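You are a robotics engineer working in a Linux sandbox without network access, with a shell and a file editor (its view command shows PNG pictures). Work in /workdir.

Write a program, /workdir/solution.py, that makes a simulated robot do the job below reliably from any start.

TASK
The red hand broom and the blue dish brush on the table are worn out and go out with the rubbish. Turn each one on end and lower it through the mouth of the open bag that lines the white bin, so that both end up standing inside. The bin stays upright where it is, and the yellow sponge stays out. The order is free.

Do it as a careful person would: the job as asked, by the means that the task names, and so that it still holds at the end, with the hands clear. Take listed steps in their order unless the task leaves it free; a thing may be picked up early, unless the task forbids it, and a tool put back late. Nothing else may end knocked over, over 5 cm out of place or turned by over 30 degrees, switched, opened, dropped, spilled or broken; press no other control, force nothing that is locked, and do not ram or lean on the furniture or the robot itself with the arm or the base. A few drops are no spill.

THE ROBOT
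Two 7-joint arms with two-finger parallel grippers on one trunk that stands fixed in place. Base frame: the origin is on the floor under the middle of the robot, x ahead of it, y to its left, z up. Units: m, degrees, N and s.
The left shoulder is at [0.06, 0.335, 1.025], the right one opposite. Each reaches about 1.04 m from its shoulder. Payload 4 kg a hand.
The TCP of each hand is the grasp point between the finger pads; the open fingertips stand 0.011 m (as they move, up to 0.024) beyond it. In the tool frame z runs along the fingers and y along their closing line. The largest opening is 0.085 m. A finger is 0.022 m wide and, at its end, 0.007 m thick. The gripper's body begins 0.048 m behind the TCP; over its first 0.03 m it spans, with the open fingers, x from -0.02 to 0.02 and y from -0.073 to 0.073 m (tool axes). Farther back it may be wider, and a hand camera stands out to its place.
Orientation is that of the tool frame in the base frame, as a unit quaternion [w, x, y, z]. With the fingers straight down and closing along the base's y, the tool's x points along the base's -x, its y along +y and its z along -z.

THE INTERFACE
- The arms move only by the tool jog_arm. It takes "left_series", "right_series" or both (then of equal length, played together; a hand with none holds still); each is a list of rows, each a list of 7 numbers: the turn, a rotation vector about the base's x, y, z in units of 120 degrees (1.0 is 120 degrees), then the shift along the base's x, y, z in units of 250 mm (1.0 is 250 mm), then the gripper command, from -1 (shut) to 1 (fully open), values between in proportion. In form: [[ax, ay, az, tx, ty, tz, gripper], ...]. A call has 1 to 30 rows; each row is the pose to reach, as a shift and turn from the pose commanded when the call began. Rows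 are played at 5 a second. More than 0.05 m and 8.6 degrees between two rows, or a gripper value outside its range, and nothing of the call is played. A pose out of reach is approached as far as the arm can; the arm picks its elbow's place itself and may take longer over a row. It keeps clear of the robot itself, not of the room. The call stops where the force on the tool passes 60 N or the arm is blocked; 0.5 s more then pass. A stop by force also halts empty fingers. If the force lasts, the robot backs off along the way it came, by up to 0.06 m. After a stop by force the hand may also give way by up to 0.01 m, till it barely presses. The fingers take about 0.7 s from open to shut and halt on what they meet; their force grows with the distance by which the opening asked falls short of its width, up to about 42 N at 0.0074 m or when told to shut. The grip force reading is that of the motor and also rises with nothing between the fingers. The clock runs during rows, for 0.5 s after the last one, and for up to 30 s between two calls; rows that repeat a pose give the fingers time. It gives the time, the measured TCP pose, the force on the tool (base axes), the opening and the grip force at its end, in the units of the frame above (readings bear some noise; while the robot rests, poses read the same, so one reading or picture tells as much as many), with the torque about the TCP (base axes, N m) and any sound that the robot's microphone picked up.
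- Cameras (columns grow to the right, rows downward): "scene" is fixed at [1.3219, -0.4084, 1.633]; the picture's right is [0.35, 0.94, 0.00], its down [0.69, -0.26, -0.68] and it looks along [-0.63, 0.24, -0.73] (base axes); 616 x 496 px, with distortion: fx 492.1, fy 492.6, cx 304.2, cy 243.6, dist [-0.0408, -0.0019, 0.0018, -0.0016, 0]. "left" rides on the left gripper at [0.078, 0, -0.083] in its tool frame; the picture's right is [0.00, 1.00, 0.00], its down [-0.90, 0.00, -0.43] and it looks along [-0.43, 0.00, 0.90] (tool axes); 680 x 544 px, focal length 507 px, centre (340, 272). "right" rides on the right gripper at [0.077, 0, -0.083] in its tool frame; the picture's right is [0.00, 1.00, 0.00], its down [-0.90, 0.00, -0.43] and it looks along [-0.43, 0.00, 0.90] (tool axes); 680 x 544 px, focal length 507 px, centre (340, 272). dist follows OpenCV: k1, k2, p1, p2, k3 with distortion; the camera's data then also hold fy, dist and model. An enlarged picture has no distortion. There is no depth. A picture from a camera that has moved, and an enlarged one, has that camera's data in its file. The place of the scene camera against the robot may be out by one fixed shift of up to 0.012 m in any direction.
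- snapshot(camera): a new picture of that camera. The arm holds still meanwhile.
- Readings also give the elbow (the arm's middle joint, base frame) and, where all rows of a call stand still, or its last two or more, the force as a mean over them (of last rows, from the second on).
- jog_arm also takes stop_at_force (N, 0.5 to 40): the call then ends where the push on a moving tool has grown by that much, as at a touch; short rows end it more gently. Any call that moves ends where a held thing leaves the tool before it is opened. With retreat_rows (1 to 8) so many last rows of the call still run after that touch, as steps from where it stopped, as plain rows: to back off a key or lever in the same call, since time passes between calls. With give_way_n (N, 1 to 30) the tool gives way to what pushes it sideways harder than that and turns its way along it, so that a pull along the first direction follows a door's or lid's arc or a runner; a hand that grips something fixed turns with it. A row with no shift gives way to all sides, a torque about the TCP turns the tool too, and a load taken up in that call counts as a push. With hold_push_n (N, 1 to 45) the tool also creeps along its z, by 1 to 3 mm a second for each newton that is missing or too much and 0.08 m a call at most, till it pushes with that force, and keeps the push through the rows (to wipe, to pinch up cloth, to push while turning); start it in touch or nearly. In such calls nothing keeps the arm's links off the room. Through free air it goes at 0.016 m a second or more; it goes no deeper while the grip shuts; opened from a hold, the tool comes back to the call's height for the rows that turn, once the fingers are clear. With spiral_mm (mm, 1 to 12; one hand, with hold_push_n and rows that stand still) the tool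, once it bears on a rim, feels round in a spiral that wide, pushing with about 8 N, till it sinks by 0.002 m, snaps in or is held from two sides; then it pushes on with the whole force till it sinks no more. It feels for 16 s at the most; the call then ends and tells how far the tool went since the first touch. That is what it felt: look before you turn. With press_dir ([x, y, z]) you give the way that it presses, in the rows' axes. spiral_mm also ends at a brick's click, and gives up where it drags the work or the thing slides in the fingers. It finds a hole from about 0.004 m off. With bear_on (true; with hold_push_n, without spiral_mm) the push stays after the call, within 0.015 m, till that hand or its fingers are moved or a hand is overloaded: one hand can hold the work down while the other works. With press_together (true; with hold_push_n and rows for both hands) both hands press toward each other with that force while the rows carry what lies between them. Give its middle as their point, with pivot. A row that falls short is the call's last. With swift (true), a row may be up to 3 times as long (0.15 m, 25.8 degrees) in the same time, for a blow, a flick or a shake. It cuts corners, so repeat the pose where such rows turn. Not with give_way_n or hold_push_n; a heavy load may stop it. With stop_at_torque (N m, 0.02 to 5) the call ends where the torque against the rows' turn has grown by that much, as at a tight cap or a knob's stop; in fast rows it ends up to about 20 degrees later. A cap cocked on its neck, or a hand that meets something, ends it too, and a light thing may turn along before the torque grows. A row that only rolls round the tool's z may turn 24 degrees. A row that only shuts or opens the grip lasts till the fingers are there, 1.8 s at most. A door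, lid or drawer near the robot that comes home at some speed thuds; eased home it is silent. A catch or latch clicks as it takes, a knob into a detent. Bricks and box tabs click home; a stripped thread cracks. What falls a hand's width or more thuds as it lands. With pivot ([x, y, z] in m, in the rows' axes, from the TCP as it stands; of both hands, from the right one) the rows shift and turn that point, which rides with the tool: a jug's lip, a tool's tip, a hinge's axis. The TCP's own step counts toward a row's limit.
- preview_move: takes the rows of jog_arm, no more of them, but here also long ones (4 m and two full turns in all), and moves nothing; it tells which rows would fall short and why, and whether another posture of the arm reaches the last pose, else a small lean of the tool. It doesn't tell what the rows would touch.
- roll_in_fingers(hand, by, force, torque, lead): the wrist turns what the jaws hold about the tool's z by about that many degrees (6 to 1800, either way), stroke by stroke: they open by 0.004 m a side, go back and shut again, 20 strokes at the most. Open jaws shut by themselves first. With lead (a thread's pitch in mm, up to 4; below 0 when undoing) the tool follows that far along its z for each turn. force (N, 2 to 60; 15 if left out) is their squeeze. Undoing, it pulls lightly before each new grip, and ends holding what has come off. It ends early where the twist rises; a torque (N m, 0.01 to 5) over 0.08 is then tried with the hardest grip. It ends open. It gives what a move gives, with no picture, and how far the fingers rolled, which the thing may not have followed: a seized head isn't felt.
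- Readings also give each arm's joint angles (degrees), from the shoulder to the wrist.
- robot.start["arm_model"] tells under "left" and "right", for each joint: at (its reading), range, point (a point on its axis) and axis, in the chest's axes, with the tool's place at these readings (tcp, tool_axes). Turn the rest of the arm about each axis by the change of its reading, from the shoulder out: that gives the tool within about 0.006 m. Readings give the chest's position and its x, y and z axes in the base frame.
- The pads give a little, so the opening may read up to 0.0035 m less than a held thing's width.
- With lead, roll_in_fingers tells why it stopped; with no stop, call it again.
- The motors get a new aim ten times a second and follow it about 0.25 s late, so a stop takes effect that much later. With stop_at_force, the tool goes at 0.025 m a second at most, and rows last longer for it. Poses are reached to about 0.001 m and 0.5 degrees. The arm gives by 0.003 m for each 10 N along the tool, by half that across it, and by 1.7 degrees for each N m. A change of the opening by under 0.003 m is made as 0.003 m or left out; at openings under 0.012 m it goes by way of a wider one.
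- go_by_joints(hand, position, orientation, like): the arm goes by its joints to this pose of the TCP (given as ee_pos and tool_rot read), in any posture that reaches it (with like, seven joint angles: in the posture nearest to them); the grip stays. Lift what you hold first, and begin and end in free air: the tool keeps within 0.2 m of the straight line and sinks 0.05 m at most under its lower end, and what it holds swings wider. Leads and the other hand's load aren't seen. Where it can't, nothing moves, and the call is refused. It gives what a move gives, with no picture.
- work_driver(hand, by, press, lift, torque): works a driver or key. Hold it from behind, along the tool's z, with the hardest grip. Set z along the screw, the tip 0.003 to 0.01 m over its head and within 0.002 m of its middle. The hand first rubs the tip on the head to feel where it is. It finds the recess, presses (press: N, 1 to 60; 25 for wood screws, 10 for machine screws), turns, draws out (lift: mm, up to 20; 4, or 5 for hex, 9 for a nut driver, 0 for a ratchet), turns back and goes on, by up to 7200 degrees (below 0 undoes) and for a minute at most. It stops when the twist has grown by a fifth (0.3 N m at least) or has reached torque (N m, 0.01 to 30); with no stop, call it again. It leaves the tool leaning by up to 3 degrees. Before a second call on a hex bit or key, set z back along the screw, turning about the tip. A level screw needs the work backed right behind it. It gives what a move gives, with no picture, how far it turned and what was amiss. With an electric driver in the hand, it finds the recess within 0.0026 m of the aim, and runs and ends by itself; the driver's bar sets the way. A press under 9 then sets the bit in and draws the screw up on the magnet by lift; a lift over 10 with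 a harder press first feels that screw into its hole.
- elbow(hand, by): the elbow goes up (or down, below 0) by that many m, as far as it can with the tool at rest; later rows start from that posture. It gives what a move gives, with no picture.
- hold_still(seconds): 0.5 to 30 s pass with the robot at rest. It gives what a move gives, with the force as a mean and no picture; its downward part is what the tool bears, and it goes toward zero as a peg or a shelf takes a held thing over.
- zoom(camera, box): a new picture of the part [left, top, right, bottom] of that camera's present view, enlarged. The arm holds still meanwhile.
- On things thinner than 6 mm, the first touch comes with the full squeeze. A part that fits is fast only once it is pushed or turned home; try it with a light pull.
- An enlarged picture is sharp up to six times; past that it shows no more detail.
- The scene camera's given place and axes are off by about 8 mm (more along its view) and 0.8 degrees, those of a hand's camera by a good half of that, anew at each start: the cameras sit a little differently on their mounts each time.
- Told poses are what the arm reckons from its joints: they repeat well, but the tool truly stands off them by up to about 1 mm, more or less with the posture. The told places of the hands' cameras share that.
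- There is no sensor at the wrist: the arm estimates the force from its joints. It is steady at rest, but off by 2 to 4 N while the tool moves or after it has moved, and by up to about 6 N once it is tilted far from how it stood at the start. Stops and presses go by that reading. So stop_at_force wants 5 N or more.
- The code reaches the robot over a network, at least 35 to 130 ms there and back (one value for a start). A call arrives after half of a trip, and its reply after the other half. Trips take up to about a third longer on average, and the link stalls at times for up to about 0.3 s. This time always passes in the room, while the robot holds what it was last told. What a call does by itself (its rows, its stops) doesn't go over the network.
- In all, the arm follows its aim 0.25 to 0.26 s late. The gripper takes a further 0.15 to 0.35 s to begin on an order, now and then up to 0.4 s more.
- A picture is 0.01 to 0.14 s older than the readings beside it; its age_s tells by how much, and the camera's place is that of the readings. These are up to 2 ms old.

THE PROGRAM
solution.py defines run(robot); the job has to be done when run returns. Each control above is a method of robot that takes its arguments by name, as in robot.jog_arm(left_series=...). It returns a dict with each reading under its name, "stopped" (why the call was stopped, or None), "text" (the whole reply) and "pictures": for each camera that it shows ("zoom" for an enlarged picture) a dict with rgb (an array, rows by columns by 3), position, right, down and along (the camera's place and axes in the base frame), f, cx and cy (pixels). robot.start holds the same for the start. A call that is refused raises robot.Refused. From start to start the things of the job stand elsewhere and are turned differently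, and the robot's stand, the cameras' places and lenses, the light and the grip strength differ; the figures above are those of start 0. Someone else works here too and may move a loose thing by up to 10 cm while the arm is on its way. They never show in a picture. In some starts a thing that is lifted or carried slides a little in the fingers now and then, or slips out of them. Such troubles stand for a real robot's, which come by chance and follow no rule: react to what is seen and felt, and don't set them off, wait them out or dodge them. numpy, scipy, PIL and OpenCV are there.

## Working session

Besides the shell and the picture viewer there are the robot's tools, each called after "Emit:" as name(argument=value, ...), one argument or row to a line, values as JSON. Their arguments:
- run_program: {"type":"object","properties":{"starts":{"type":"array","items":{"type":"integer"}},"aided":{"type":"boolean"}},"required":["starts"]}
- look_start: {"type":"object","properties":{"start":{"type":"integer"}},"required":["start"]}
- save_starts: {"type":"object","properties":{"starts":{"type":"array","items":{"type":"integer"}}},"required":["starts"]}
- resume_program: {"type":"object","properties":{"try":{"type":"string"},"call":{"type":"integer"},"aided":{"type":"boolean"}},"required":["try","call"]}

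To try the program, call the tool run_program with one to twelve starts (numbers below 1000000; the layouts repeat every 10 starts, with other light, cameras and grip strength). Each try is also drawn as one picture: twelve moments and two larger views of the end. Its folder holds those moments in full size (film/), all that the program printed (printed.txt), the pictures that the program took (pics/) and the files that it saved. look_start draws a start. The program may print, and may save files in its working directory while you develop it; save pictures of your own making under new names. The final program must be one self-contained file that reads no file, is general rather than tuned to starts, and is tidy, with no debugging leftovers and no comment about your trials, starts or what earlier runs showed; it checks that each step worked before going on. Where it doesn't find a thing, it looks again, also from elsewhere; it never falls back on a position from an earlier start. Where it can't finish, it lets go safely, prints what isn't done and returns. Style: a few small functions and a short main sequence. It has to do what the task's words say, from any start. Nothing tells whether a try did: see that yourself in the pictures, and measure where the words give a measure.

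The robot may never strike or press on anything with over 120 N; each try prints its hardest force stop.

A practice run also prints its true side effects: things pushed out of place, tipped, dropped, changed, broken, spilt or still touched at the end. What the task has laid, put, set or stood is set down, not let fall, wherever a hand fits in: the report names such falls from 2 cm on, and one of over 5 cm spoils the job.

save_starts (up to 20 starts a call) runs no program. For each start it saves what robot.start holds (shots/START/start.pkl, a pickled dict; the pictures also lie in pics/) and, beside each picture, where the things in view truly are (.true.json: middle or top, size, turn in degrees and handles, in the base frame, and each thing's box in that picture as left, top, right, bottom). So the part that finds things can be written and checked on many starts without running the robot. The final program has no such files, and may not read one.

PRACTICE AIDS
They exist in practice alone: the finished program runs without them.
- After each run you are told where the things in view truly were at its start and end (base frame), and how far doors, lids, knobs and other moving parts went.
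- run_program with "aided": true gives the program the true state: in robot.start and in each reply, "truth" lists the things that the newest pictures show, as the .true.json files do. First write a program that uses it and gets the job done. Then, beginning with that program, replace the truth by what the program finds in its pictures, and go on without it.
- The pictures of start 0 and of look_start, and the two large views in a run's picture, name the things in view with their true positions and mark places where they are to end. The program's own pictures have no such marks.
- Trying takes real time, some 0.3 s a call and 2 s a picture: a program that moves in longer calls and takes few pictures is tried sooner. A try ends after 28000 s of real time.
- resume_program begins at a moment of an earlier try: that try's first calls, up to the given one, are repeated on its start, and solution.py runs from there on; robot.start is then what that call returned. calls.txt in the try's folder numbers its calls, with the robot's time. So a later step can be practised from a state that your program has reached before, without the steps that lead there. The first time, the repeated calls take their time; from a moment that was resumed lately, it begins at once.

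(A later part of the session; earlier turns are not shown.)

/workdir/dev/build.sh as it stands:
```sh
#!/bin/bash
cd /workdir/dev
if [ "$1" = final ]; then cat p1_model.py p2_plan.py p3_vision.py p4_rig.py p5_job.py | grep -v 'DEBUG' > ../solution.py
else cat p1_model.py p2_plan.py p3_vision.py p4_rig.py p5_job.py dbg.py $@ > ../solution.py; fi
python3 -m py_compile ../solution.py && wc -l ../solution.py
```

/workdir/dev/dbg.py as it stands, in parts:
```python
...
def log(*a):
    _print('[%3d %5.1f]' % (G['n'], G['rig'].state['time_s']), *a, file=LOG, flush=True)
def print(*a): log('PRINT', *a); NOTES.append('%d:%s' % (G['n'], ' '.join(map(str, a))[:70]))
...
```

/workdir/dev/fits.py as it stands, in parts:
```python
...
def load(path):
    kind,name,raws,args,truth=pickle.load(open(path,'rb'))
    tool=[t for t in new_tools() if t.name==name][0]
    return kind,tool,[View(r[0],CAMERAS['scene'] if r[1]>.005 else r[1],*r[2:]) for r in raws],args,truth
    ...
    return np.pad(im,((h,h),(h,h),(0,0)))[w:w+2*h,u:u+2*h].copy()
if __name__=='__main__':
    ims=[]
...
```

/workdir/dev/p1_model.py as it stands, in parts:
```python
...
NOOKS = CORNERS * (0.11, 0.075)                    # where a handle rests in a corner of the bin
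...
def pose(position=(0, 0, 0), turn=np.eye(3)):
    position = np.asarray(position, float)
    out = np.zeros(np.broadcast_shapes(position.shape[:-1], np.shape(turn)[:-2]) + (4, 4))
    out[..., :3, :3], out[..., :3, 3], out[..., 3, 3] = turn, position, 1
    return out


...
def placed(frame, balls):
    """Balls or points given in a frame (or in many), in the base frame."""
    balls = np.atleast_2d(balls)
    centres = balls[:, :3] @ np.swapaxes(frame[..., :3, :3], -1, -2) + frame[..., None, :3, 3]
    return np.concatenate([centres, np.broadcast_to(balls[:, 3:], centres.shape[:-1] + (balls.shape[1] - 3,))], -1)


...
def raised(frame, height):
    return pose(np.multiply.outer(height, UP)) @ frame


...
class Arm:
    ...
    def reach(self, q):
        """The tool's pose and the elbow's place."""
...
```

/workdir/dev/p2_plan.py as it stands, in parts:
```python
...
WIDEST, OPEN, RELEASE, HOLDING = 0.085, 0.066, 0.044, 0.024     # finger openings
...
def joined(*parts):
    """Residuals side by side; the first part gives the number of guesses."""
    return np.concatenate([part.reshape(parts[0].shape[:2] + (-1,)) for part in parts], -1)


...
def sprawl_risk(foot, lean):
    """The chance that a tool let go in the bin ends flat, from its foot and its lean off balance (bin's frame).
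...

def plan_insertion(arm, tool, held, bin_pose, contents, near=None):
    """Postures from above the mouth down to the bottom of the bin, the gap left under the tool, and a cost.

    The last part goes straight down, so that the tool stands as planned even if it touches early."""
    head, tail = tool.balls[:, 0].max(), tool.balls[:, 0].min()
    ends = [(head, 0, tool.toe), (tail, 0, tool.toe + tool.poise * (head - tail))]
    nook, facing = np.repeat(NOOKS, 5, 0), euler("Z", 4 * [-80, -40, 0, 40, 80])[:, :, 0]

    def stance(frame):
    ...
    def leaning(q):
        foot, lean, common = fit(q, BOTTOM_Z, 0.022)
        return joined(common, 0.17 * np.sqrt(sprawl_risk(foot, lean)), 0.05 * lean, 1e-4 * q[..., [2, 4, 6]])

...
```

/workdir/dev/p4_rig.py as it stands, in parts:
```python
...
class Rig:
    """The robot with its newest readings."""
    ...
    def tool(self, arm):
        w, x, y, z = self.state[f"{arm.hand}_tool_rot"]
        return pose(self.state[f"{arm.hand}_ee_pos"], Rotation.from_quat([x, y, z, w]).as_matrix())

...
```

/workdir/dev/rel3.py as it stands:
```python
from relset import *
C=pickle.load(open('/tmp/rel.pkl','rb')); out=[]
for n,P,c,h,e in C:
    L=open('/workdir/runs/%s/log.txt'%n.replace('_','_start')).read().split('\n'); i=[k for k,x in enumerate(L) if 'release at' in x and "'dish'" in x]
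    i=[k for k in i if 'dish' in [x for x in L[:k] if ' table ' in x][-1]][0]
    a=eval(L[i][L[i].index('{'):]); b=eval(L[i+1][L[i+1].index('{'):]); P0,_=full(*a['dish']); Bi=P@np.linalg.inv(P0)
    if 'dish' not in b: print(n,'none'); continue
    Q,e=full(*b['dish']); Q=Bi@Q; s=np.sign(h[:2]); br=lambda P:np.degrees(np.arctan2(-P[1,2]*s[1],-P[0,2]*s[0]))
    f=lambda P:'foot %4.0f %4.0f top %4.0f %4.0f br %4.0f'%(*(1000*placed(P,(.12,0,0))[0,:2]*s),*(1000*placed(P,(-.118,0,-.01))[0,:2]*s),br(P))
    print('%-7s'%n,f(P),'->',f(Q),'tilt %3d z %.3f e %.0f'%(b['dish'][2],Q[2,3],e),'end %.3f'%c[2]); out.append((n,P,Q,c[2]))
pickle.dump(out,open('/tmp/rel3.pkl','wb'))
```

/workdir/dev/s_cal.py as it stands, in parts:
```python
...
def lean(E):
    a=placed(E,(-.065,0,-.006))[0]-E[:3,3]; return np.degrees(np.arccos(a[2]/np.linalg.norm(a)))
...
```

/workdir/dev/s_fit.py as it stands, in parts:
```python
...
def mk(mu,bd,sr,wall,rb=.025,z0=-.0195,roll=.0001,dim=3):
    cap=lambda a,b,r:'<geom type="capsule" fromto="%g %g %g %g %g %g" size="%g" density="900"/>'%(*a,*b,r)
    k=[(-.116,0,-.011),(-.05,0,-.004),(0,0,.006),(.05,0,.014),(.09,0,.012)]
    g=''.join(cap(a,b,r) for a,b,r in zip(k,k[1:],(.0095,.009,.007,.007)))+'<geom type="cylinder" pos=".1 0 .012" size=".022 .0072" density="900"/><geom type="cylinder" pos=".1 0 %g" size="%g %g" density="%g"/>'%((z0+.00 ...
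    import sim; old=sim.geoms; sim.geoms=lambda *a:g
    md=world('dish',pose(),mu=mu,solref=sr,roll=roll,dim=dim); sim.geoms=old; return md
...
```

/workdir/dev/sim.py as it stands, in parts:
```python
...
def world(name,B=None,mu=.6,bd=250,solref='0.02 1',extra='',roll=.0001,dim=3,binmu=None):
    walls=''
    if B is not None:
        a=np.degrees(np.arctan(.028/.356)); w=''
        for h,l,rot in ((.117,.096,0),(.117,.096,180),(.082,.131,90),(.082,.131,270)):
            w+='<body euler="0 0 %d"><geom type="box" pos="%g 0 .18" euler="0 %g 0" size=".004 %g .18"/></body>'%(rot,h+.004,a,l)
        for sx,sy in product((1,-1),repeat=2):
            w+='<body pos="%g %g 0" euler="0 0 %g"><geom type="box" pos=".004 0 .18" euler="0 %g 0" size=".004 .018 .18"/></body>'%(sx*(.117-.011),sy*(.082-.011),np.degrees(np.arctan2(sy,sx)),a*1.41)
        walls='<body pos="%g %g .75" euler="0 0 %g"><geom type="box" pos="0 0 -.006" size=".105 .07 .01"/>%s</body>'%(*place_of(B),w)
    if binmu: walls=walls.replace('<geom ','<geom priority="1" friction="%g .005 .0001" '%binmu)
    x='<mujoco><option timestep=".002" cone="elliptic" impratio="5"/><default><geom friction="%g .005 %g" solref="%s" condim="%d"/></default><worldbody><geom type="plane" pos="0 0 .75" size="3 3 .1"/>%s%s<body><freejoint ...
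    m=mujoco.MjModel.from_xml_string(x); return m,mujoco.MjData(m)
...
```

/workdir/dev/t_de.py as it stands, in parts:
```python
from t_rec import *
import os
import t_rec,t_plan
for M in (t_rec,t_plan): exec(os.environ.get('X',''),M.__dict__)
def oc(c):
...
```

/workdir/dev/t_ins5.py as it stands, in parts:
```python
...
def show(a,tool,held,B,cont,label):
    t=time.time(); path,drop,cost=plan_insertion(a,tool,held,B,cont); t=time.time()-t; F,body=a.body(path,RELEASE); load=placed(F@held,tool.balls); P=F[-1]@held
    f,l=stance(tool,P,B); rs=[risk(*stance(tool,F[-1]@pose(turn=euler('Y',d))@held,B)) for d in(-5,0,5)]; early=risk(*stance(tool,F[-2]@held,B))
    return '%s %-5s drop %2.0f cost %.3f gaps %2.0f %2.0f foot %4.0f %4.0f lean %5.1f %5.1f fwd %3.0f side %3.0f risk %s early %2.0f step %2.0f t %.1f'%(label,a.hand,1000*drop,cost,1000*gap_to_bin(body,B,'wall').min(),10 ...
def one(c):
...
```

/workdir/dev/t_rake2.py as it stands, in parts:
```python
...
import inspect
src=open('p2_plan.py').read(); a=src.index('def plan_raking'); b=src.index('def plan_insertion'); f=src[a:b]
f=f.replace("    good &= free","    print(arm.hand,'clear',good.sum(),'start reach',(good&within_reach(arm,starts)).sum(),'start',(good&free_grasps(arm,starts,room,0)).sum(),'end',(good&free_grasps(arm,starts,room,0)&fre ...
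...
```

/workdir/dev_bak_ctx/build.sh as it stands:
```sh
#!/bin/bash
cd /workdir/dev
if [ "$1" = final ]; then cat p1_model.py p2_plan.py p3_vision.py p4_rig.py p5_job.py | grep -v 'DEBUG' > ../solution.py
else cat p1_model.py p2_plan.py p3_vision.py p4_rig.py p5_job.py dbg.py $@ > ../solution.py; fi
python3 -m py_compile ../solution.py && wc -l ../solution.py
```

```bash
cd /workdir/dev; export OMP_NUM_THREADS=1 OPENBLAS_NUM_THREADS=1; cat > sim3.py <<'E'
from fits import *
import mujoco
from multiprocessing import Pool
def build(p):
    cap=lambda a,b,r:'<geom type="capsule" fromto="%g %g %g %g %g %g" size="%g" density="900"/>'%(*a,*b,r)
    k=[(-.116,0,-.011),(-.05,0,-.004),(0,0,.006),(.05,0,.014),(.09,0,.012)]
    g=''.join(cap(a,b,r) for a,b,r in zip(k,k[1:],(.0095,.009,.007,.007)))+'<geom type="cylinder" pos=".1 0 .012" size="%g .0072" density="%g"/><geom type="cylinder" pos=".1 0 -.0075" size=".025 .012" density="%g"/>'%(p['rh'],p['hd'],p['bd'])
    a=np.degrees(np.arctan(.028/.356)); w=''; ex=p['ex']; ch=p['ch']
    for h,l,rot in ((.117,.11,0),(.117,.11,180),(.082,.145,90),(.082,.145,270)):
        w+='<body euler="0 0 %d"><geom type="box" pos="%g 0 .18" euler="0 %g 0" size=".004 %g .18"/></body>'%(rot,h+.004+ex,a,l)
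    if ch>0:
      for sx,sy in product((1,-1),repeat=2):
        w+='<body pos="%g %g 0" euler="0 0 %g"><geom type="box" pos=".004 0 .18" euler="0 %g 0" size=".004 .018 .18"/></body>'%(sx*(.117+ex-ch),sy*(.082+ex-ch),np.degrees(np.arctan2(sy,sx)),a*1.41)
    w=w.replace('<geom ','<geom priority="1" friction="%g %g %g" '%(p['mw'],p['tor'],p['rol']))
    x='<mujoco><option timestep=".002" cone="%s" impratio="%g" noslip_iterations="%d"/><default><geom friction="%g %g %g" solref="%g %g" condim="%d"/></default><worldbody><geom type="plane" pos="0 0 .754" size="3 3 .1"/><body pos="0 0 .75">%s</body><body><freejoint/>%s</body></worldbody></mujoco>'%(p['cone'],p['imp'],p['ns'],p['mf'],p['tor'],p['rol'],p['tc'],p['dr'],p['dim'],w,g)
    m=mujoco.MjModel.from_xml_string(x); return m,mujoco.MjData(m)
ang=np.linspace(0,6.283,60)
def settle(P,p,gap=.0002):
    rim=np.vstack([np.column_stack([.1+r*np.cos(ang),r*np.sin(ang),0*ang+z]) for r,z in((.025,-.0195),(.025,.0045),(p['rh'],.0192))])
    low=placed(P,rim)[:,2].min()-.754
    return raised(P,(gap-low) if low<.004 else 0)
def drop(md,P,T=1.6):
    m,d=md; mujoco.mj_resetData(m,d); d.qpos[:3]=P[:3,3]; d.qpos[3:]=np.roll(Rotation.from_matrix(P[:3,:3]).as_quat(),1)
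    mujoco.mj_step(m,d,int(T/.002)); return pose(d.qpos[:3].copy(),Rotation.from_quat(np.roll(d.qpos[3:],-1)).as_matrix())
CASES=pickle.load(open('/tmp/rel3.pkl','rb'))
def sample(R):
    u=R.uniform; c=lambda *a:a[R.integers(len(a))]
    return dict(rh=u(.019,.025),hd=u(300,1500),bd=u(50,700),ex=u(.002,.008),ch=c(0,.005,.008,.011),mw=np.exp(u(np.log(.15),0)),mf=np.exp(u(np.log(.2),0)),tor=np.exp(u(np.log(.0005),np.log(.01))),rol=np.exp(u(np.log(2e-5),np.log(1e-3))),cone=c('elliptic','elliptic','pyramidal'),imp=c(1,3,10),ns=c(0,0,3),tc=np.exp(u(np.log(.004),np.log(.02))),dr=c(1,1,.7,.5),dim=c(3,4,6))
pts=[(.12,0,0),(-.118,0,-.01)]
def errs(p):
    md=build(p); out=[]
    for n,P,Q,z in CASES:
        E=drop(md,settle(P,p)); fail=Q[2,3]<.84
        if fail or E[2,3]<.84: out.append(0 if fail and E[2,3]<.84 else 4 if fail else 2.5); continue
        d=np.linalg.norm((placed(E,pts)-placed(Q,pts))[:,:2],axis=-1).sum()/.04+np.degrees(np.arccos(np.clip(E[:3,2]@Q[:3,2],-1,1)))/50
        out.append(min(d,2))
    return np.array(out)
def loss(p): return errs(p).mean()
def mutate(p,R):
    q=dict(p); s=sample(R)
    for k in q:
        if isinstance(q[k],float) and k not in('ch','dr'):
            if R.random()<.4: q[k]*=np.exp(R.normal()*(.04 if k=='rh' else .2))
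        elif R.random()<.1: q[k]=s[k]
    q['rh']=min(q['rh'],.026); return q
if __name__=='__main__':
    R=np.random.default_rng(0); t=time.time()
    with Pool(2) as Pl:
        ps=[sample(R) for _ in range(120)]; res=list(zip(Pl.map(loss,ps),ps)); res.sort(key=lambda a:a[0]); print(time.time()-t,[round(r[0],2) for r in res[:10]],flush=True)
        while time.time()-t<330:
            ps=[mutate(res[R.integers(10)][1],R) for _ in range(40)]; res+=list(zip(Pl.map(loss,ps),ps)); res.sort(key=lambda a:a[0]); print(round(time.time()-t),[round(float(r[0]),2) for r in res[:6]],flush=True)
    pickle.dump(res,open('/tmp/cal.pkl','wb'))
    for l,p in res[:5]: print(round(l,2),{k:(round(float(v),4) if isinstance(v,float) else v) for k,v in p.items()}); e=errs(p); print('  wrong',[c[0] for c,x in zip(CASES,e) if x>2])
E
timeout 500 python3 sim3.py
```

```text
28.747764825820923 [np.float64(1.62), np.float64(1.68), np.float64(1.77), np.float64(1.8), np.float64(1.8), np.float64(1.85), np.float64(1.86), np.float64(1.88), np.float64(1.89), np.float64(1.89)]
39 [1.62, 1.62, 1.64, 1.66, 1.67, 1.68]
53 [1.56, 1.56, 1.57, 1.61, 1.61, 1.62]
67 [1.45, 1.5, 1.52, 1.55, 1.56, 1.56]
79 [1.45, 1.45, 1.45, 1.5, 1.5, 1.5]
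92 [1.45, 1.45, 1.45, 1.45, 1.45, 1.46]
106 [1.45, 1.45, 1.45, 1.45, 1.45, 1.45]
124 [1.42, 1.44, 1.44, 1.45, 1.45, 1.45]
140 [1.42, 1.43, 1.43, 1.44, 1.44, 1.44]
160 [1.41, 1.42, 1.43, 1.43, 1.43, 1.43]
176 [1.41, 1.42, 1.42, 1.42, 1.42, 1.43]
192 [1.4, 1.41, 1.42, 1.42, 1.42, 1.42]
207 [1.37, 1.4, 1.41, 1.41, 1.41, 1.41]
222 [1.35, 1.37, 1.37, 1.37, 1.37, 1.39]
245 [1.35, 1.35, 1.36, 1.36, 1.37, 1.37]
261 [1.33, 1.35, 1.35, 1.35, 1.35, 1.36]
274 [1.26, 1.3, 1.33, 1.33, 1.34, 1.34]
287 [1.26, 1.26, 1.29, 1.3, 1.31, 1.31]
299 [1.25, 1.26, 1.26, 1.27, 1.27, 1.29]
309 [1.25, 1.26, 1.26, 1.26, 1.26, 1.27]
322 [1.25, 1.26, 1.26, 1.26, 1.26, 1.26]
332 [1.25, 1.25, 1.25, 1.26, 1.26, 1.26]
1.25 {'rh': 0.0198, 'hd': 83.7312, 'bd': 41.7539, 'ex': 0.0024, 'ch': 0.005, 'mw': 0.1107, 'mf': 0.344, 'tor': 0.009, 'rol': 0.0, 'cone': 'elliptic', 'imp': 10, 'ns': 0, 'tc': 0.0076, 'dr': 1, 'dim': 6}
  wrong ['023_2', '028_2', '029_0', '029_8', '037_17', '039_2', '061_73', '061_75', '061_79']
1.25 {'rh': 0.0198, 'hd': 83.7312, 'bd': 41.7539, 'ex': 0.0024, 'ch': 0.005, 'mw': 0.1107, 'mf': 0.344, 'tor': 0.009, 'rol': 0.0, 'cone': 'elliptic', 'imp': 10, 'ns': 0, 'tc': 0.0071, 'dr': 1, 'dim': 6}
  wrong ['023_2', '028_2', '029_0', '029_8', '037_17', '039_2', '061_73', '061_75', '061_79']
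1.25 {'rh': 0.0191, 'hd': 83.7312, 'bd': 34.4334, 'ex': 0.002, 'ch': 0.005, 'mw': 0.1107, 'mf': 0.344, 'tor': 0.0097, 'rol': 0.0, 'cone': 'elliptic', 'imp': 10, 'ns': 0, 'tc': 0.0101, 'dr': 1, 'dim': 6}
  wrong ['023_2', '028_2', '029_0', '029_8', '037_17', '039_2', '061_73', '061_75', '061_79']
1.26 {'rh': 0.0197, 'hd': 76.9756, 'bd': 37.8303, 'ex': 0.0019, 'ch': 0.005, 'mw': 0.114, 'mf': 0.344, 'tor': 0.009, 'rol': 0.0001, 'cone': 'elliptic', 'imp': 10, 'ns': 0, 'tc': 0.0128, 'dr': 1, 'dim': 6}
  wrong ['023_2', '028_2', '029_0', '029_8', '037_17', '039_2', '061_73', '061_75', '061_79']
1.26 {'rh': 0.0193, 'hd': 83.3288, 'bd': 41.7539, 'ex': 0.0023, 'ch': 0.005, 'mw': 0.1131, 'mf': 0.344, 'tor': 0.009, 'rol': 0.0, 'cone': 'elliptic', 'imp': 10, 'ns': 0, 'tc': 0.0132, 'dr': 1, 'dim': 6}
  wrong ['023_2', '028_2', '029_0', '029_8', '037_17', '039_2', '061_73', '061_75', '061_79']
```

```bash
cd /workdir/dev; export OMP_NUM_THREADS=1 OPENBLAS_NUM_THREADS=1; python3 - <<'E'
s=open('p2_plan.py').read()
s=s.replace('''def plan_insertion(arm''','''def off_aim(foot, lean):
    """How far the tool's fall passes by the corner it leans to; a handle that meets a wall rolls along it and spins the tool."""
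    corner = np.sign(lean) * NOOKS[0] - foot
    return (lean[..., 0] * corner[..., 1] - lean[..., 1] * corner[..., 0]) / np.linalg.norm(lean, axis=-1)


def plan_insertion(arm''')
s=s.replace("0.17 * np.sqrt(sprawl_risk(foot, lean)), 0.05 * lean,","0.17 * np.sqrt(sprawl_risk(foot, lean)), 1.5 * off_aim(foot, lean), 0.05 * lean,")
open('p2_plan.py','w').write(s)
s=open('t_ins5.py').read()
s=s.replace("    return '%s %-5s drop","    Q=np.linalg.inv(B)@P; sg=np.sign(l); top=placed(Q,(-.118,0,-.01))[0,:2]*sg; br=np.degrees(np.arctan2(-Q[1,2]*sg[1],-Q[0,2]*sg[0])); label+=' top %3.0f %3.0f br %4.0f aim %3.0f d %3.0f'%(*1000*top,br,1000*off_aim(f*sg,l*sg),1000*np.linalg.norm(NOOKS[0]-f*sg))\n    return '%s %-5s drop")
open('t_ins5.py','w').write(s)
E
python3 t_ins5.py "[(l,h,0,0) for l,h in ((0,1),(1,1),(2,0),(3,1),(4,1),(5,1),(6,1),(7,1),(8,1),(9,1))]+[(l,1,0,r) for l in (7,8) for r in (100,-100,150)]"
```

```text
L0 sw  0 r   0 top  90  44 br   32 aim   4 d  84 right drop  1 cost 0.039 gaps 12 21 foot   54  -13 lean   5.6  -5.5 fwd  14 side  -2 risk [13  3 27] early  5 step  4 t 0.5
L1 sw  0 r   0 top  76  48 br   35 aim  -3 d  87 right drop  5 cost 0.056 gaps 11 29 foot   42  -21 lean   5.0  -4.3 fwd  13 side  -1 risk [20  6 41] early  9 step  3 t 0.4
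L2 sw  0 r   0 top  90  45 br   32 aim   4 d  83 left  drop  1 cost 0.039 gaps 12 21 foot   54  -13 lean   5.6  -5.5 fwd  14 side  -2 risk [13  3 27] early  5 step  5 t 0.5
L3 sw  0 r   0 top  90  45 br   32 aim   4 d  84 right drop  1 cost 0.039 gaps 12 21 foot  -53  -14 lean  -5.6  -5.5 fwd  14 side   2 risk [13  3 27] early  5 step  5 t 0.4
L4 sw  0 r   0 top  90  44 br   32 aim   4 d  83 right drop  1 cost 0.039 gaps 12 21 foot   54  -13 lean   5.6  -5.5 fwd  14 side  -2 risk [13  3 27] early  5 step  4 t 0.4
L5 sw  0 r   0 top  91  43 br   30 aim   5 d  83 right drop  0 cost 0.039 gaps 12 20 foot  -55  -13 lean  -5.4  -5.3 fwd  14 side   2 risk [12  4 31] early  5 step  5 t 0.4
L6 sw  0 r   0 top  90  44 br   32 aim   4 d  84 right drop  1 cost 0.039 gaps 12 21 foot   54  -13 lean   5.6  -5.6 fwd  14 side  -2 risk [13  3 27] early  5 step  6 t 0.4
L7 sw  0 r   0 top  76  46 br   34 aim  -2 d  87 right drop  4 cost 0.055 gaps 11 30 foot   42  -20 lean   4.9  -4.2 fwd  13 side  -1 risk [20  7 44] early 10 step  3 t 0.4
L8 sw  0 r   0 top  90  43 br   31 aim   5 d  84 right drop  0 cost 0.039 gaps 12 21 foot   54   13 lean   5.5   5.4 fwd  14 side   2 risk [13  4 30] early  5 step  6 t 0.4
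L9 sw  0 r   0 top  91  43 br   31 aim   5 d  84 right drop  0 cost 0.040 gaps 12 20 foot  -54   12 lean  -5.5   5.5 fwd  14 side  -2 risk [13  4 29] early  5 step  4 t 0.5
L7 sw  0 r 100 top  76  51 br  138 aim  10 d  87 right drop  5 cost 0.050 gaps 11 13 foot   56   -7 lean   8.2  -8.2 fwd   6 side  12 risk [18  3  4] early  6 step  3 t 0.5
L7 sw  0 r-100 top  85  37 br  -73 aim  -8 d  82 right drop  5 cost 0.048 gaps 11 13 foot   49  -19 lean   7.7  -8.6 fwd   0 side -10 risk [12  2  7] early  4 step  3 t 0.5
L7 sw  0 r 150 top  78  49 br -175 aim   8 d  88 right drop  6 cost 0.056 gaps 11 15 foot   51   -9 lean  11.0 -10.1 fwd  -6 side   9 risk [20  4  1] early  7 step  3 t 0.4
L8 sw  0 r 100 top  92  34 br  -75 aim   2 d  81 right drop  1 cost 0.033 gaps 12 15 foot   53   17 lean   8.8   8.4 fwd   0 side  11 risk [10  2  4] early  3 step  5 t 0.4
L8 sw  0 r-100 top  96  26 br  -84 aim  13 d  87 right drop  4 cost 0.047 gaps 12 16 foot   55   -8 lean   9.8  -8.7 fwd  -1 side -11 risk [14  3  2] early  8 step  3 t 0.5
L8 sw  0 r 150 top  89  40 br -122 aim   8 d  83 right drop  2 cost 0.042 gaps 12 17 foot   53   15 lean  11.3   9.8 fwd  -8 side   4 risk [12  2  1] early  4 step  5 t 0.4
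```

```bash
cd /workdir/dev; export OMP_NUM_THREADS=1 OPENBLAS_NUM_THREADS=1; cp p2_plan.py /tmp/p2_a.py; python3 - <<'E'
s=open('p2_plan.py').read()
s=s.replace("        return joined(common, 0.17 * np.sqrt(sprawl_risk(foot, lean)), 1.5 * off_aim(foot, lean), 0.05 * lean,","        handle = -(np.linalg.inv(bin_pose) @ arm.reach(q)[0] @ held)[..., :2, 0]\n        return joined(common, 0.17 * np.sqrt(sprawl_risk(foot, lean)), W1 * off_aim(foot, lean), W2 * off_aim(foot, handle), 0.05 * lean,")
s="import os\nW1,W2=eval(os.environ['W'])\n"+s
open('p2_plan.py','w').write(s)
E
for W in 0,1.5 1,2 1,4; do echo W $W; W=$W python3 t_ins5.py "[(l,h,0,0) for l,h in ((0,1),(1,1),(3,1),(5,1),(9,1))]+[(l,1,0,r) for l in (7,8) for r in (100,-100)]"; done
```

```text
W 0,1.5
L0 sw  0 r   0 top  89  47 br   33 aim   2 d  84 right drop  1 cost 0.042 gaps 12 22 foot   52  -15 lean   5.7  -5.7 fwd  14 side  -2 risk [14  3 24] early  5 step  4 t 0.6
L1 sw  0 r   0 top  74  47 br   34 aim  -7 d  88 right drop  4 cost 0.055 gaps 11 30 foot   42  -20 lean   4.6  -4.3 fwd  12 side  -1 risk [21  7 48] early 10 step  3 t 0.5
L3 sw  0 r   0 top  88  47 br   34 aim   2 d  84 right drop  1 cost 0.041 gaps 12 23 foot  -51  -15 lean  -5.7  -5.6 fwd  14 side   1 risk [14  3 25] early  5 step  6 t 0.6
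L5 sw  0 r   0 top  89  49 br   37 aim   1 d  84 right drop  1 cost 0.042 gaps 12 22 foot  -51  -15 lean  -6.0  -6.0 fwd  15 side   1 risk [14  3 19] early  5 step  5 t 0.5
L9 sw  0 r   0 top  89  49 br   35 aim   1 d  84 right drop  1 cost 0.041 gaps 12 22 foot  -51  -16 lean  -6.0  -5.9 fwd  15 side   1 risk [14  3 20] early  5 step  5 t 0.5
L7 sw  0 r 100 top  82  45 br  133 aim  35 d  80 right drop  5 cost 0.053 gaps 11 15 foot   54  -17 lean  10.0  -3.6 fwd   2 side  10 risk [10  3 11] early  4 step  3 t 0.5
L7 sw  0 r-100 top  80  44 br  -68 aim -28 d  87 right drop  4 cost 0.054 gaps 11 20 foot   52  -10 lean   5.3 -12.5 fwd  -3 side -10 risk [18  5 30] early  8 step  3 t 0.5
L8 sw  0 r 100 top  86  44 br  -68 aim -23 d  87 right drop  1 cost 0.049 gaps 12 22 foot   58    6 lean   5.5  13.3 fwd  -4 side  10 risk [17  4 27] early  6 step  5 t 0.5
L8 sw  0 r-100 top  88  41 br  130 aim  41 d  84 right drop  1 cost 0.038 gaps 12 14 foot   54   12 lean  11.2   4.0 fwd   2 side -11 risk [14  3  5] early  4 step  5 t 0.5
W 1,2
L0 sw  0 r   0 top  88  49 br   35 aim  -1 d  84 right drop  1 cost 0.043 gaps 12 23 foot  -51  -15 lean  -5.8  -6.0 fwd  14 side   1 risk [15  3 22] early  5 step  4 t 0.6
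L1 sw  0 r   0 top  76  48 br   35 aim  -5 d  87 right drop  5 cost 0.055 gaps 11 28 foot   43  -20 lean   4.9  -4.5 fwd  13 side  -1 risk [19  6 41] early  9 step  3 t 0.6
L3 sw  0 r   0 top  87  49 br   35 aim  -1 d  84 right drop  1 cost 0.042 gaps 12 24 foot  -51  -15 lean  -5.7  -5.9 fwd  14 side   1 risk [14  4 24] early  5 step  6 t 0.6
L5 sw  0 r   0 top  87  49 br   36 aim  -1 d  84 right drop  1 cost 0.042 gaps 12 24 foot  -51  -16 lean  -5.7  -5.9 fwd  14 side   1 risk [14  3 24] early  5 step  5 t 0.5
L9 sw  0 r   0 top  88  49 br   37 aim  -1 d  84 right drop  1 cost 0.042 gaps 12 23 foot  -51  -15 lean  -5.9  -6.1 fwd  15 side   1 risk [15  3 20] early  5 step  5 t 0.5
L7 sw  0 r 100 top  81  46 br  133 aim  33 d  82 right drop  5 cost 0.065 gaps 11 17 foot   52  -18 lean  10.3  -4.0 fwd   2 side  10 risk [11  3  9] early  4 step  3 t 0.5
L7 sw  0 r-100 top  80  44 br  -68 aim -29 d  87 right drop  4 cost 0.062 gaps 11 21 foot   53   -9 lean   5.1 -12.7 fwd  -4 side -10 risk [18  5 34] early  8 step  3 t 0.6
L8 sw  0 r 100 top  88  44 br  -67 aim -22 d  87 right drop  1 cost 0.057 gaps 12 22 foot   60    4 lean   5.2  14.0 fwd  -5 side  10 risk [17  5 31] early  7 step  5 t 0.5
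L8 sw  0 r-100 top  87  45 br  132 aim  35 d  84 right drop  1 cost 0.054 gaps 12 14 foot   54   13 lean  11.3   4.8 fwd   2 side -12 risk [13  3  4] early  5 step  5 t 0.5
W 1,4
L0 sw  0 r   0 top  85  49 br   36 aim  -6 d  86 right drop  1 cost 0.044 gaps 12 26 foot   49  -14 lean   5.5  -6.3 fwd  14 side  -2 risk [17  4 25] early  6 step  4 t 0.6
L1 sw  0 r   0 top  75  48 br   35 aim  -5 d  87 right drop  4 cost 0.055 gaps 11 29 foot   42  -20 lean   4.9  -4.4 fwd  13 side  -1 risk [20  7 44] early 10 step  3 t 0.6
L3 sw  0 r   0 top  85  49 br   36 aim  -5 d  86 right drop  1 cost 0.044 gaps 12 26 foot  -50  -14 lean  -5.5  -6.3 fwd  14 side   2 risk [17  4 25] early  6 step  6 t 0.6
L5 sw  0 r   0 top  85  50 br   37 aim  -5 d  86 right drop  1 cost 0.044 gaps 12 26 foot  -50  -14 lean  -5.5  -6.3 fwd  14 side   2 risk [17  4 24] early  6 step  5 t 0.6
L9 sw  0 r   0 top  86  50 br   37 aim  -5 d  86 right drop  1 cost 0.044 gaps 12 25 foot  -50  -13 lean  -5.7  -6.5 fwd  15 side   2 risk [17  4 22] early  6 step  5 t 0.5
L7 sw  0 r 100 top  84  42 br  132 aim  41 d  82 right drop  6 cost 0.073 gaps 10 16 foot   52  -17 lean  10.8  -2.9 fwd   1 side  10 risk [11  4 14] early  5 step  3 t 0.5
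L7 sw  0 r-100 top  79  46 br  -66 aim -32 d  89 right drop  3 cost 0.066 gaps 11 22 foot   53   -7 lean   4.6 -13.6 fwd  -4 side -10 risk [21  6 42] early 10 step  3 t 0.5
L8 sw  0 r 100 top  84  46 br  -66 aim -28 d  89 right drop  1 cost 0.062 gaps 12 24 foot   58    2 lean   4.6  14.9 fwd  -5 side  10 risk [22  6 41] early 10 step  5 t 0.5
L8 sw  0 r-100 top  88  43 br  131 aim  40 d  85 right drop  1 cost 0.056 gaps 12 17 foot   51   13 lean  12.0   4.1 fwd   2 side -12 risk [15  3  5] early  5 step  5 t 0.5
```

```bash
cd /workdir/dev; export OMP_NUM_THREADS=1 OPENBLAS_NUM_THREADS=1; cp /tmp/p2_a.py p2_plan.py; python3 - <<'E'
s=open('p2_plan.py').read()
s=s.replace('''def off_aim(foot, lean):
    """How far the tool's fall passes by the corner it leans to; a handle that meets a wall rolls along it and spins the tool."""
    corner = np.sign(lean) * NOOKS[0] - foot
    return (lean[..., 0] * corner[..., 1] - lean[..., 1] * corner[..., 0]) / np.linalg.norm(lean, axis=-1)
''','''def off_aim(foot, handle):
    """How far the handle points past the corner; one that falls on a wall rolls along it and spins the tool off its foot."""
    corner = np.sign(handle) * NOOKS[0] - foot
    return (handle[..., 0] * corner[..., 1] - handle[..., 1] * corner[..., 0]) / np.linalg.norm(handle, axis=-1)
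''')
s=s.replace("        return joined(common, 0.17 * np.sqrt(sprawl_risk(foot, lean)), 1.5 * off_aim(foot, lean), 0.05 * lean, 1e-4","        handle = -(np.linalg.inv(bin_pose) @ arm.reach(q)[0] @ held)[..., :2, 0]\n        return joined(common, 0.17 * np.sqrt(sprawl_risk(foot, lean)), 2 * off_aim(foot, handle), 0.05 * lean, 1e-4")
open('p2_plan.py','w').write(s)
E
cat > x_dish.py <<'E'

class Enough(Exception): pass
_f2 = Rig.fingers
def fingers2(self, arm, opening):
    _f2(self, arm, opening)
    if opening == RELEASE: raise Enough
Rig.fingers = fingers2
_run2 = run
def run(robot):
    try: _run2(robot)
    except Enough: log('END', {k: (t['centre'], t['tilt'], t.get('handles')) for k, t in TRUTH.items() if 'brush' in k})
E
./build.sh x_dish.py
```

```text
1289 ../solution.py
```

Emit:
run_program(
  starts=[73,75,79,71],
  aided=true,
)

```text
start 73: the program ran to its end; ended at 93 s after 48 calls; force stops 0; side effects: none; picture: runs/062_start73/film.png
truly, at the start (base frame, m): hand brush middle [0.741, 0.443, 0.789], turned -30.0 degrees; dish brush middle [0.731, -0.364, 0.77], turned -5.0 degrees; rubbish bin middle [0.715, 0.143, 0.93], turned -180.0 degrees
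truly, at the end (base frame, m): hand brush middle [0.741, 0.443, 0.789], turned -30.0 degrees; dish brush middle [0.779, 0.185, 0.872], turned -136.0 degrees; rubbish bin middle [0.715, 0.143, 0.93], turned -180.0 degrees

start 75: the program ran to its end; ended at 129 s after 78 calls; force stops 0; side effects: none; picture: runs/062_start75/film.png
truly, at the start (base frame, m): hand brush middle [0.757, 0.546, 0.789], turned -88.0 degrees; dish brush middle [0.67, -0.459, 0.77], turned 100.0 degrees; rubbish bin middle [0.732, -0.069, 0.93], turned 173.0 degrees
truly, at the end (base frame, m): hand brush middle [0.757, 0.546, 0.789], turned -88.0 degrees; dish brush middle [0.801, -0.044, 0.873], turned -144.0 degrees; rubbish bin middle [0.732, -0.069, 0.93], turned 173.0 degrees; sponge middle [0.925, -0.3, 0.766], turned 90.0 degrees

start 79: the program ran to its end; ended at 135 s after 68 calls; force stops 0; side effects: none; picture: runs/062_start79/film.png
truly, at the start (base frame, m): hand brush middle [0.77, 0.185, 0.789], turned 116.0 degrees; dish brush middle [0.634, -0.408, 0.77], turned 31.0 degrees; rubbish bin middle [0.663, -0.079, 0.93], turned 176.0 degrees; sponge middle [0.875, -0.35, 0.766], turned 90.0 degrees
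truly, at the end (base frame, m): hand brush middle [0.77, 0.185, 0.789], turned 116.0 degrees; dish brush middle [0.73, -0.046, 0.871], turned -138.0 degrees; rubbish bin middle [0.663, -0.079, 0.93], turned 176.0 degrees; sponge middle [0.875, -0.35, 0.766], turned 90.0 degrees
25:the dish brush is not in the hand

start 71: the program ran to its end; ended at 94 s after 49 calls; force stops 0; side effects: none; picture: runs/062_start71/film.png
truly, at the start (base frame, m): hand brush middle [0.715, 0.398, 0.789], turned 18.0 degrees; dish brush middle [0.772, -0.419, 0.77], turned -2.0 degrees; rubbish bin middle [0.825, 0.0, 0.93], turned 90.0 degrees
truly, at the end (base frame, m): hand brush middle [0.715, 0.398, 0.789], turned 18.0 degrees; rubbish bin top [0.825, 0.0, 0.754], turned 90.0 degrees; dish brush middle [0.86, 0.063, 0.872], turned -132.0 degrees; rubbish bin middle [0.825, 0.0, 0.93], turned 90.0 degrees; sponge middle [0.975, -0.3, 0.766], turned 90.0 degrees
```

```bash
cd /workdir/dev; export OMP_NUM_THREADS=1 OPENBLAS_NUM_THREADS=1; python3 relset.py >/dev/null; python3 rel3.py | tail -4; for s in 71 73 75 79; do grep -B4 "release at" ../runs/062_start$s/log.txt | cut -c1-300 | grep "insertion\|bin 3\|release" ; done; cat ../runs/060_start77/printed.txt | wc -l; grep -c . ../runs/060_start77/calls.txt; ls ../runs/060_start77/pics | wc -l; head -3 ../runs/060_start77/calls.txt; ls ../runs/060_start77/pics | head -5
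```

```text
062_71  foot   23   -2 top   82   48 br   27 -> foot   24   -1 top  111   72 br   26 tilt  65 z 0.872 e 1 end 0.872
062_73  foot   32   -2 top   91   49 br   36 -> foot   26    6 top  110   78 br   -6 tilt  73 z 0.872 e 1 end 0.872
062_75  foot   26   -4 top   87   52 br   41 -> foot   28   -2 top  109   74 br   47 tilt  65 z 0.873 e 1 end 0.873
062_79  foot   33   -5 top   90   50 br   50 -> foot   27   -1 top  109   79 br    0 tilt  71 z 0.871 e 1 end 0.871
[ 39  68.7] bin 3 [ 0.82  -0.005 89.518] clarity 24 err [-5. -5.] -0.5
[ 39  68.7] insertion right drop 0.003 cost 0.043 gaps 0.012 0.026 cont 0.945 q [ 20  71  13  12 -36  63  37] corner [ 0.11  -0.075] foot [0.82 0.02] z 0.974 tilt 76 stance [ 48. -18.] [ 5.6 -5.6] centre [0.847 0.051 0.878] handle [0.862 0.067 0.939]
[ 46  92.1] release at [0.86  0.064 0.975] F [1.8, 2.2, -0.7] {'dish': ([0.847, 0.048, 0.878], -133.0, 74, [[0.863, 0.067, 0.939]])}
[ 38  67.5] bin 3 [ 0.714  0.143 -0.625] clarity 26 err [-1.  0.] -0.6
[ 38  67.5] insertion right drop 0.000 cost 0.040 gaps 0.012 0.024 cont 0.945 q [35 60 -1 36  5 41 -3] corner [ 0.11  -0.075] foot [0.742 0.141] z 0.972 tilt 76 stance [51. 16.] [5.6 5.8] centre [0.775 0.167 0.875] handle [0.792 0.181 0.937]
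[ 45  90.5] release at [0.787 0.178 0.974] F [2.3, 0.2, -1.7] {'dish': ([0.773, 0.163, 0.878], -139.0, 74, [[0.792, 0.179, 0.938]])}
[ 68 103.8] bin 3 [  0.728  -0.068 171.382] clarity 22 err [-4.  1.] -1.6
[ 68 103.8] insertion right drop 0.001 cost 0.040 gaps 0.012 0.023 cont 0.945 q [ 12  47 -15  65   8  28   8] corner [-0.11   0.075] foot [ 0.754 -0.075] z 0.972 tilt 76 stance [-51. -16.] [-5.8 -5.9] centre [ 0.789 -0.051  0.876] handle [ 0.807 -0.039  0.937]
[ 75 127.3] release at [ 0.804 -0.04   0.972] F [-0.2, 2.8, 0.0] {'dish': ([0.787, -0.054, 0.877], -144.0, 73, [[0.808, -0.039, 0.937]])}
[ 58 111.1] bin 3 [ 0.662 -0.084 -5.457] clarity 21 err [-1. -5.] -1.5
[ 58 111.1] insertion right drop 0.001 cost 0.044 gaps 0.012 0.026 cont 0.945 q [  6  40 -22  80  14  22   5] corner [-0.11  -0.075] foot [ 0.687 -0.089] z 0.972 tilt 76 stance [-50. -14.] [-5.5 -5.6] centre [ 0.721 -0.065  0.876] handle [ 0.738 -0.053  0.937]
[ 65 133.3] release at [ 0.739 -0.051  0.972] F [-1.6, 0.0, 1.7] {'dish': ([0.723, -0.066, 0.878], -142.0, 73, [[0.742, -0.05, 0.938]])}
36
1554
1414
1 1.7 s jog_arm
2 6.5 s jog_arm
3 9.9 s jog_arm
000_left.json
000_left.png
000_right.json
000_right.png
000_scene.json
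```

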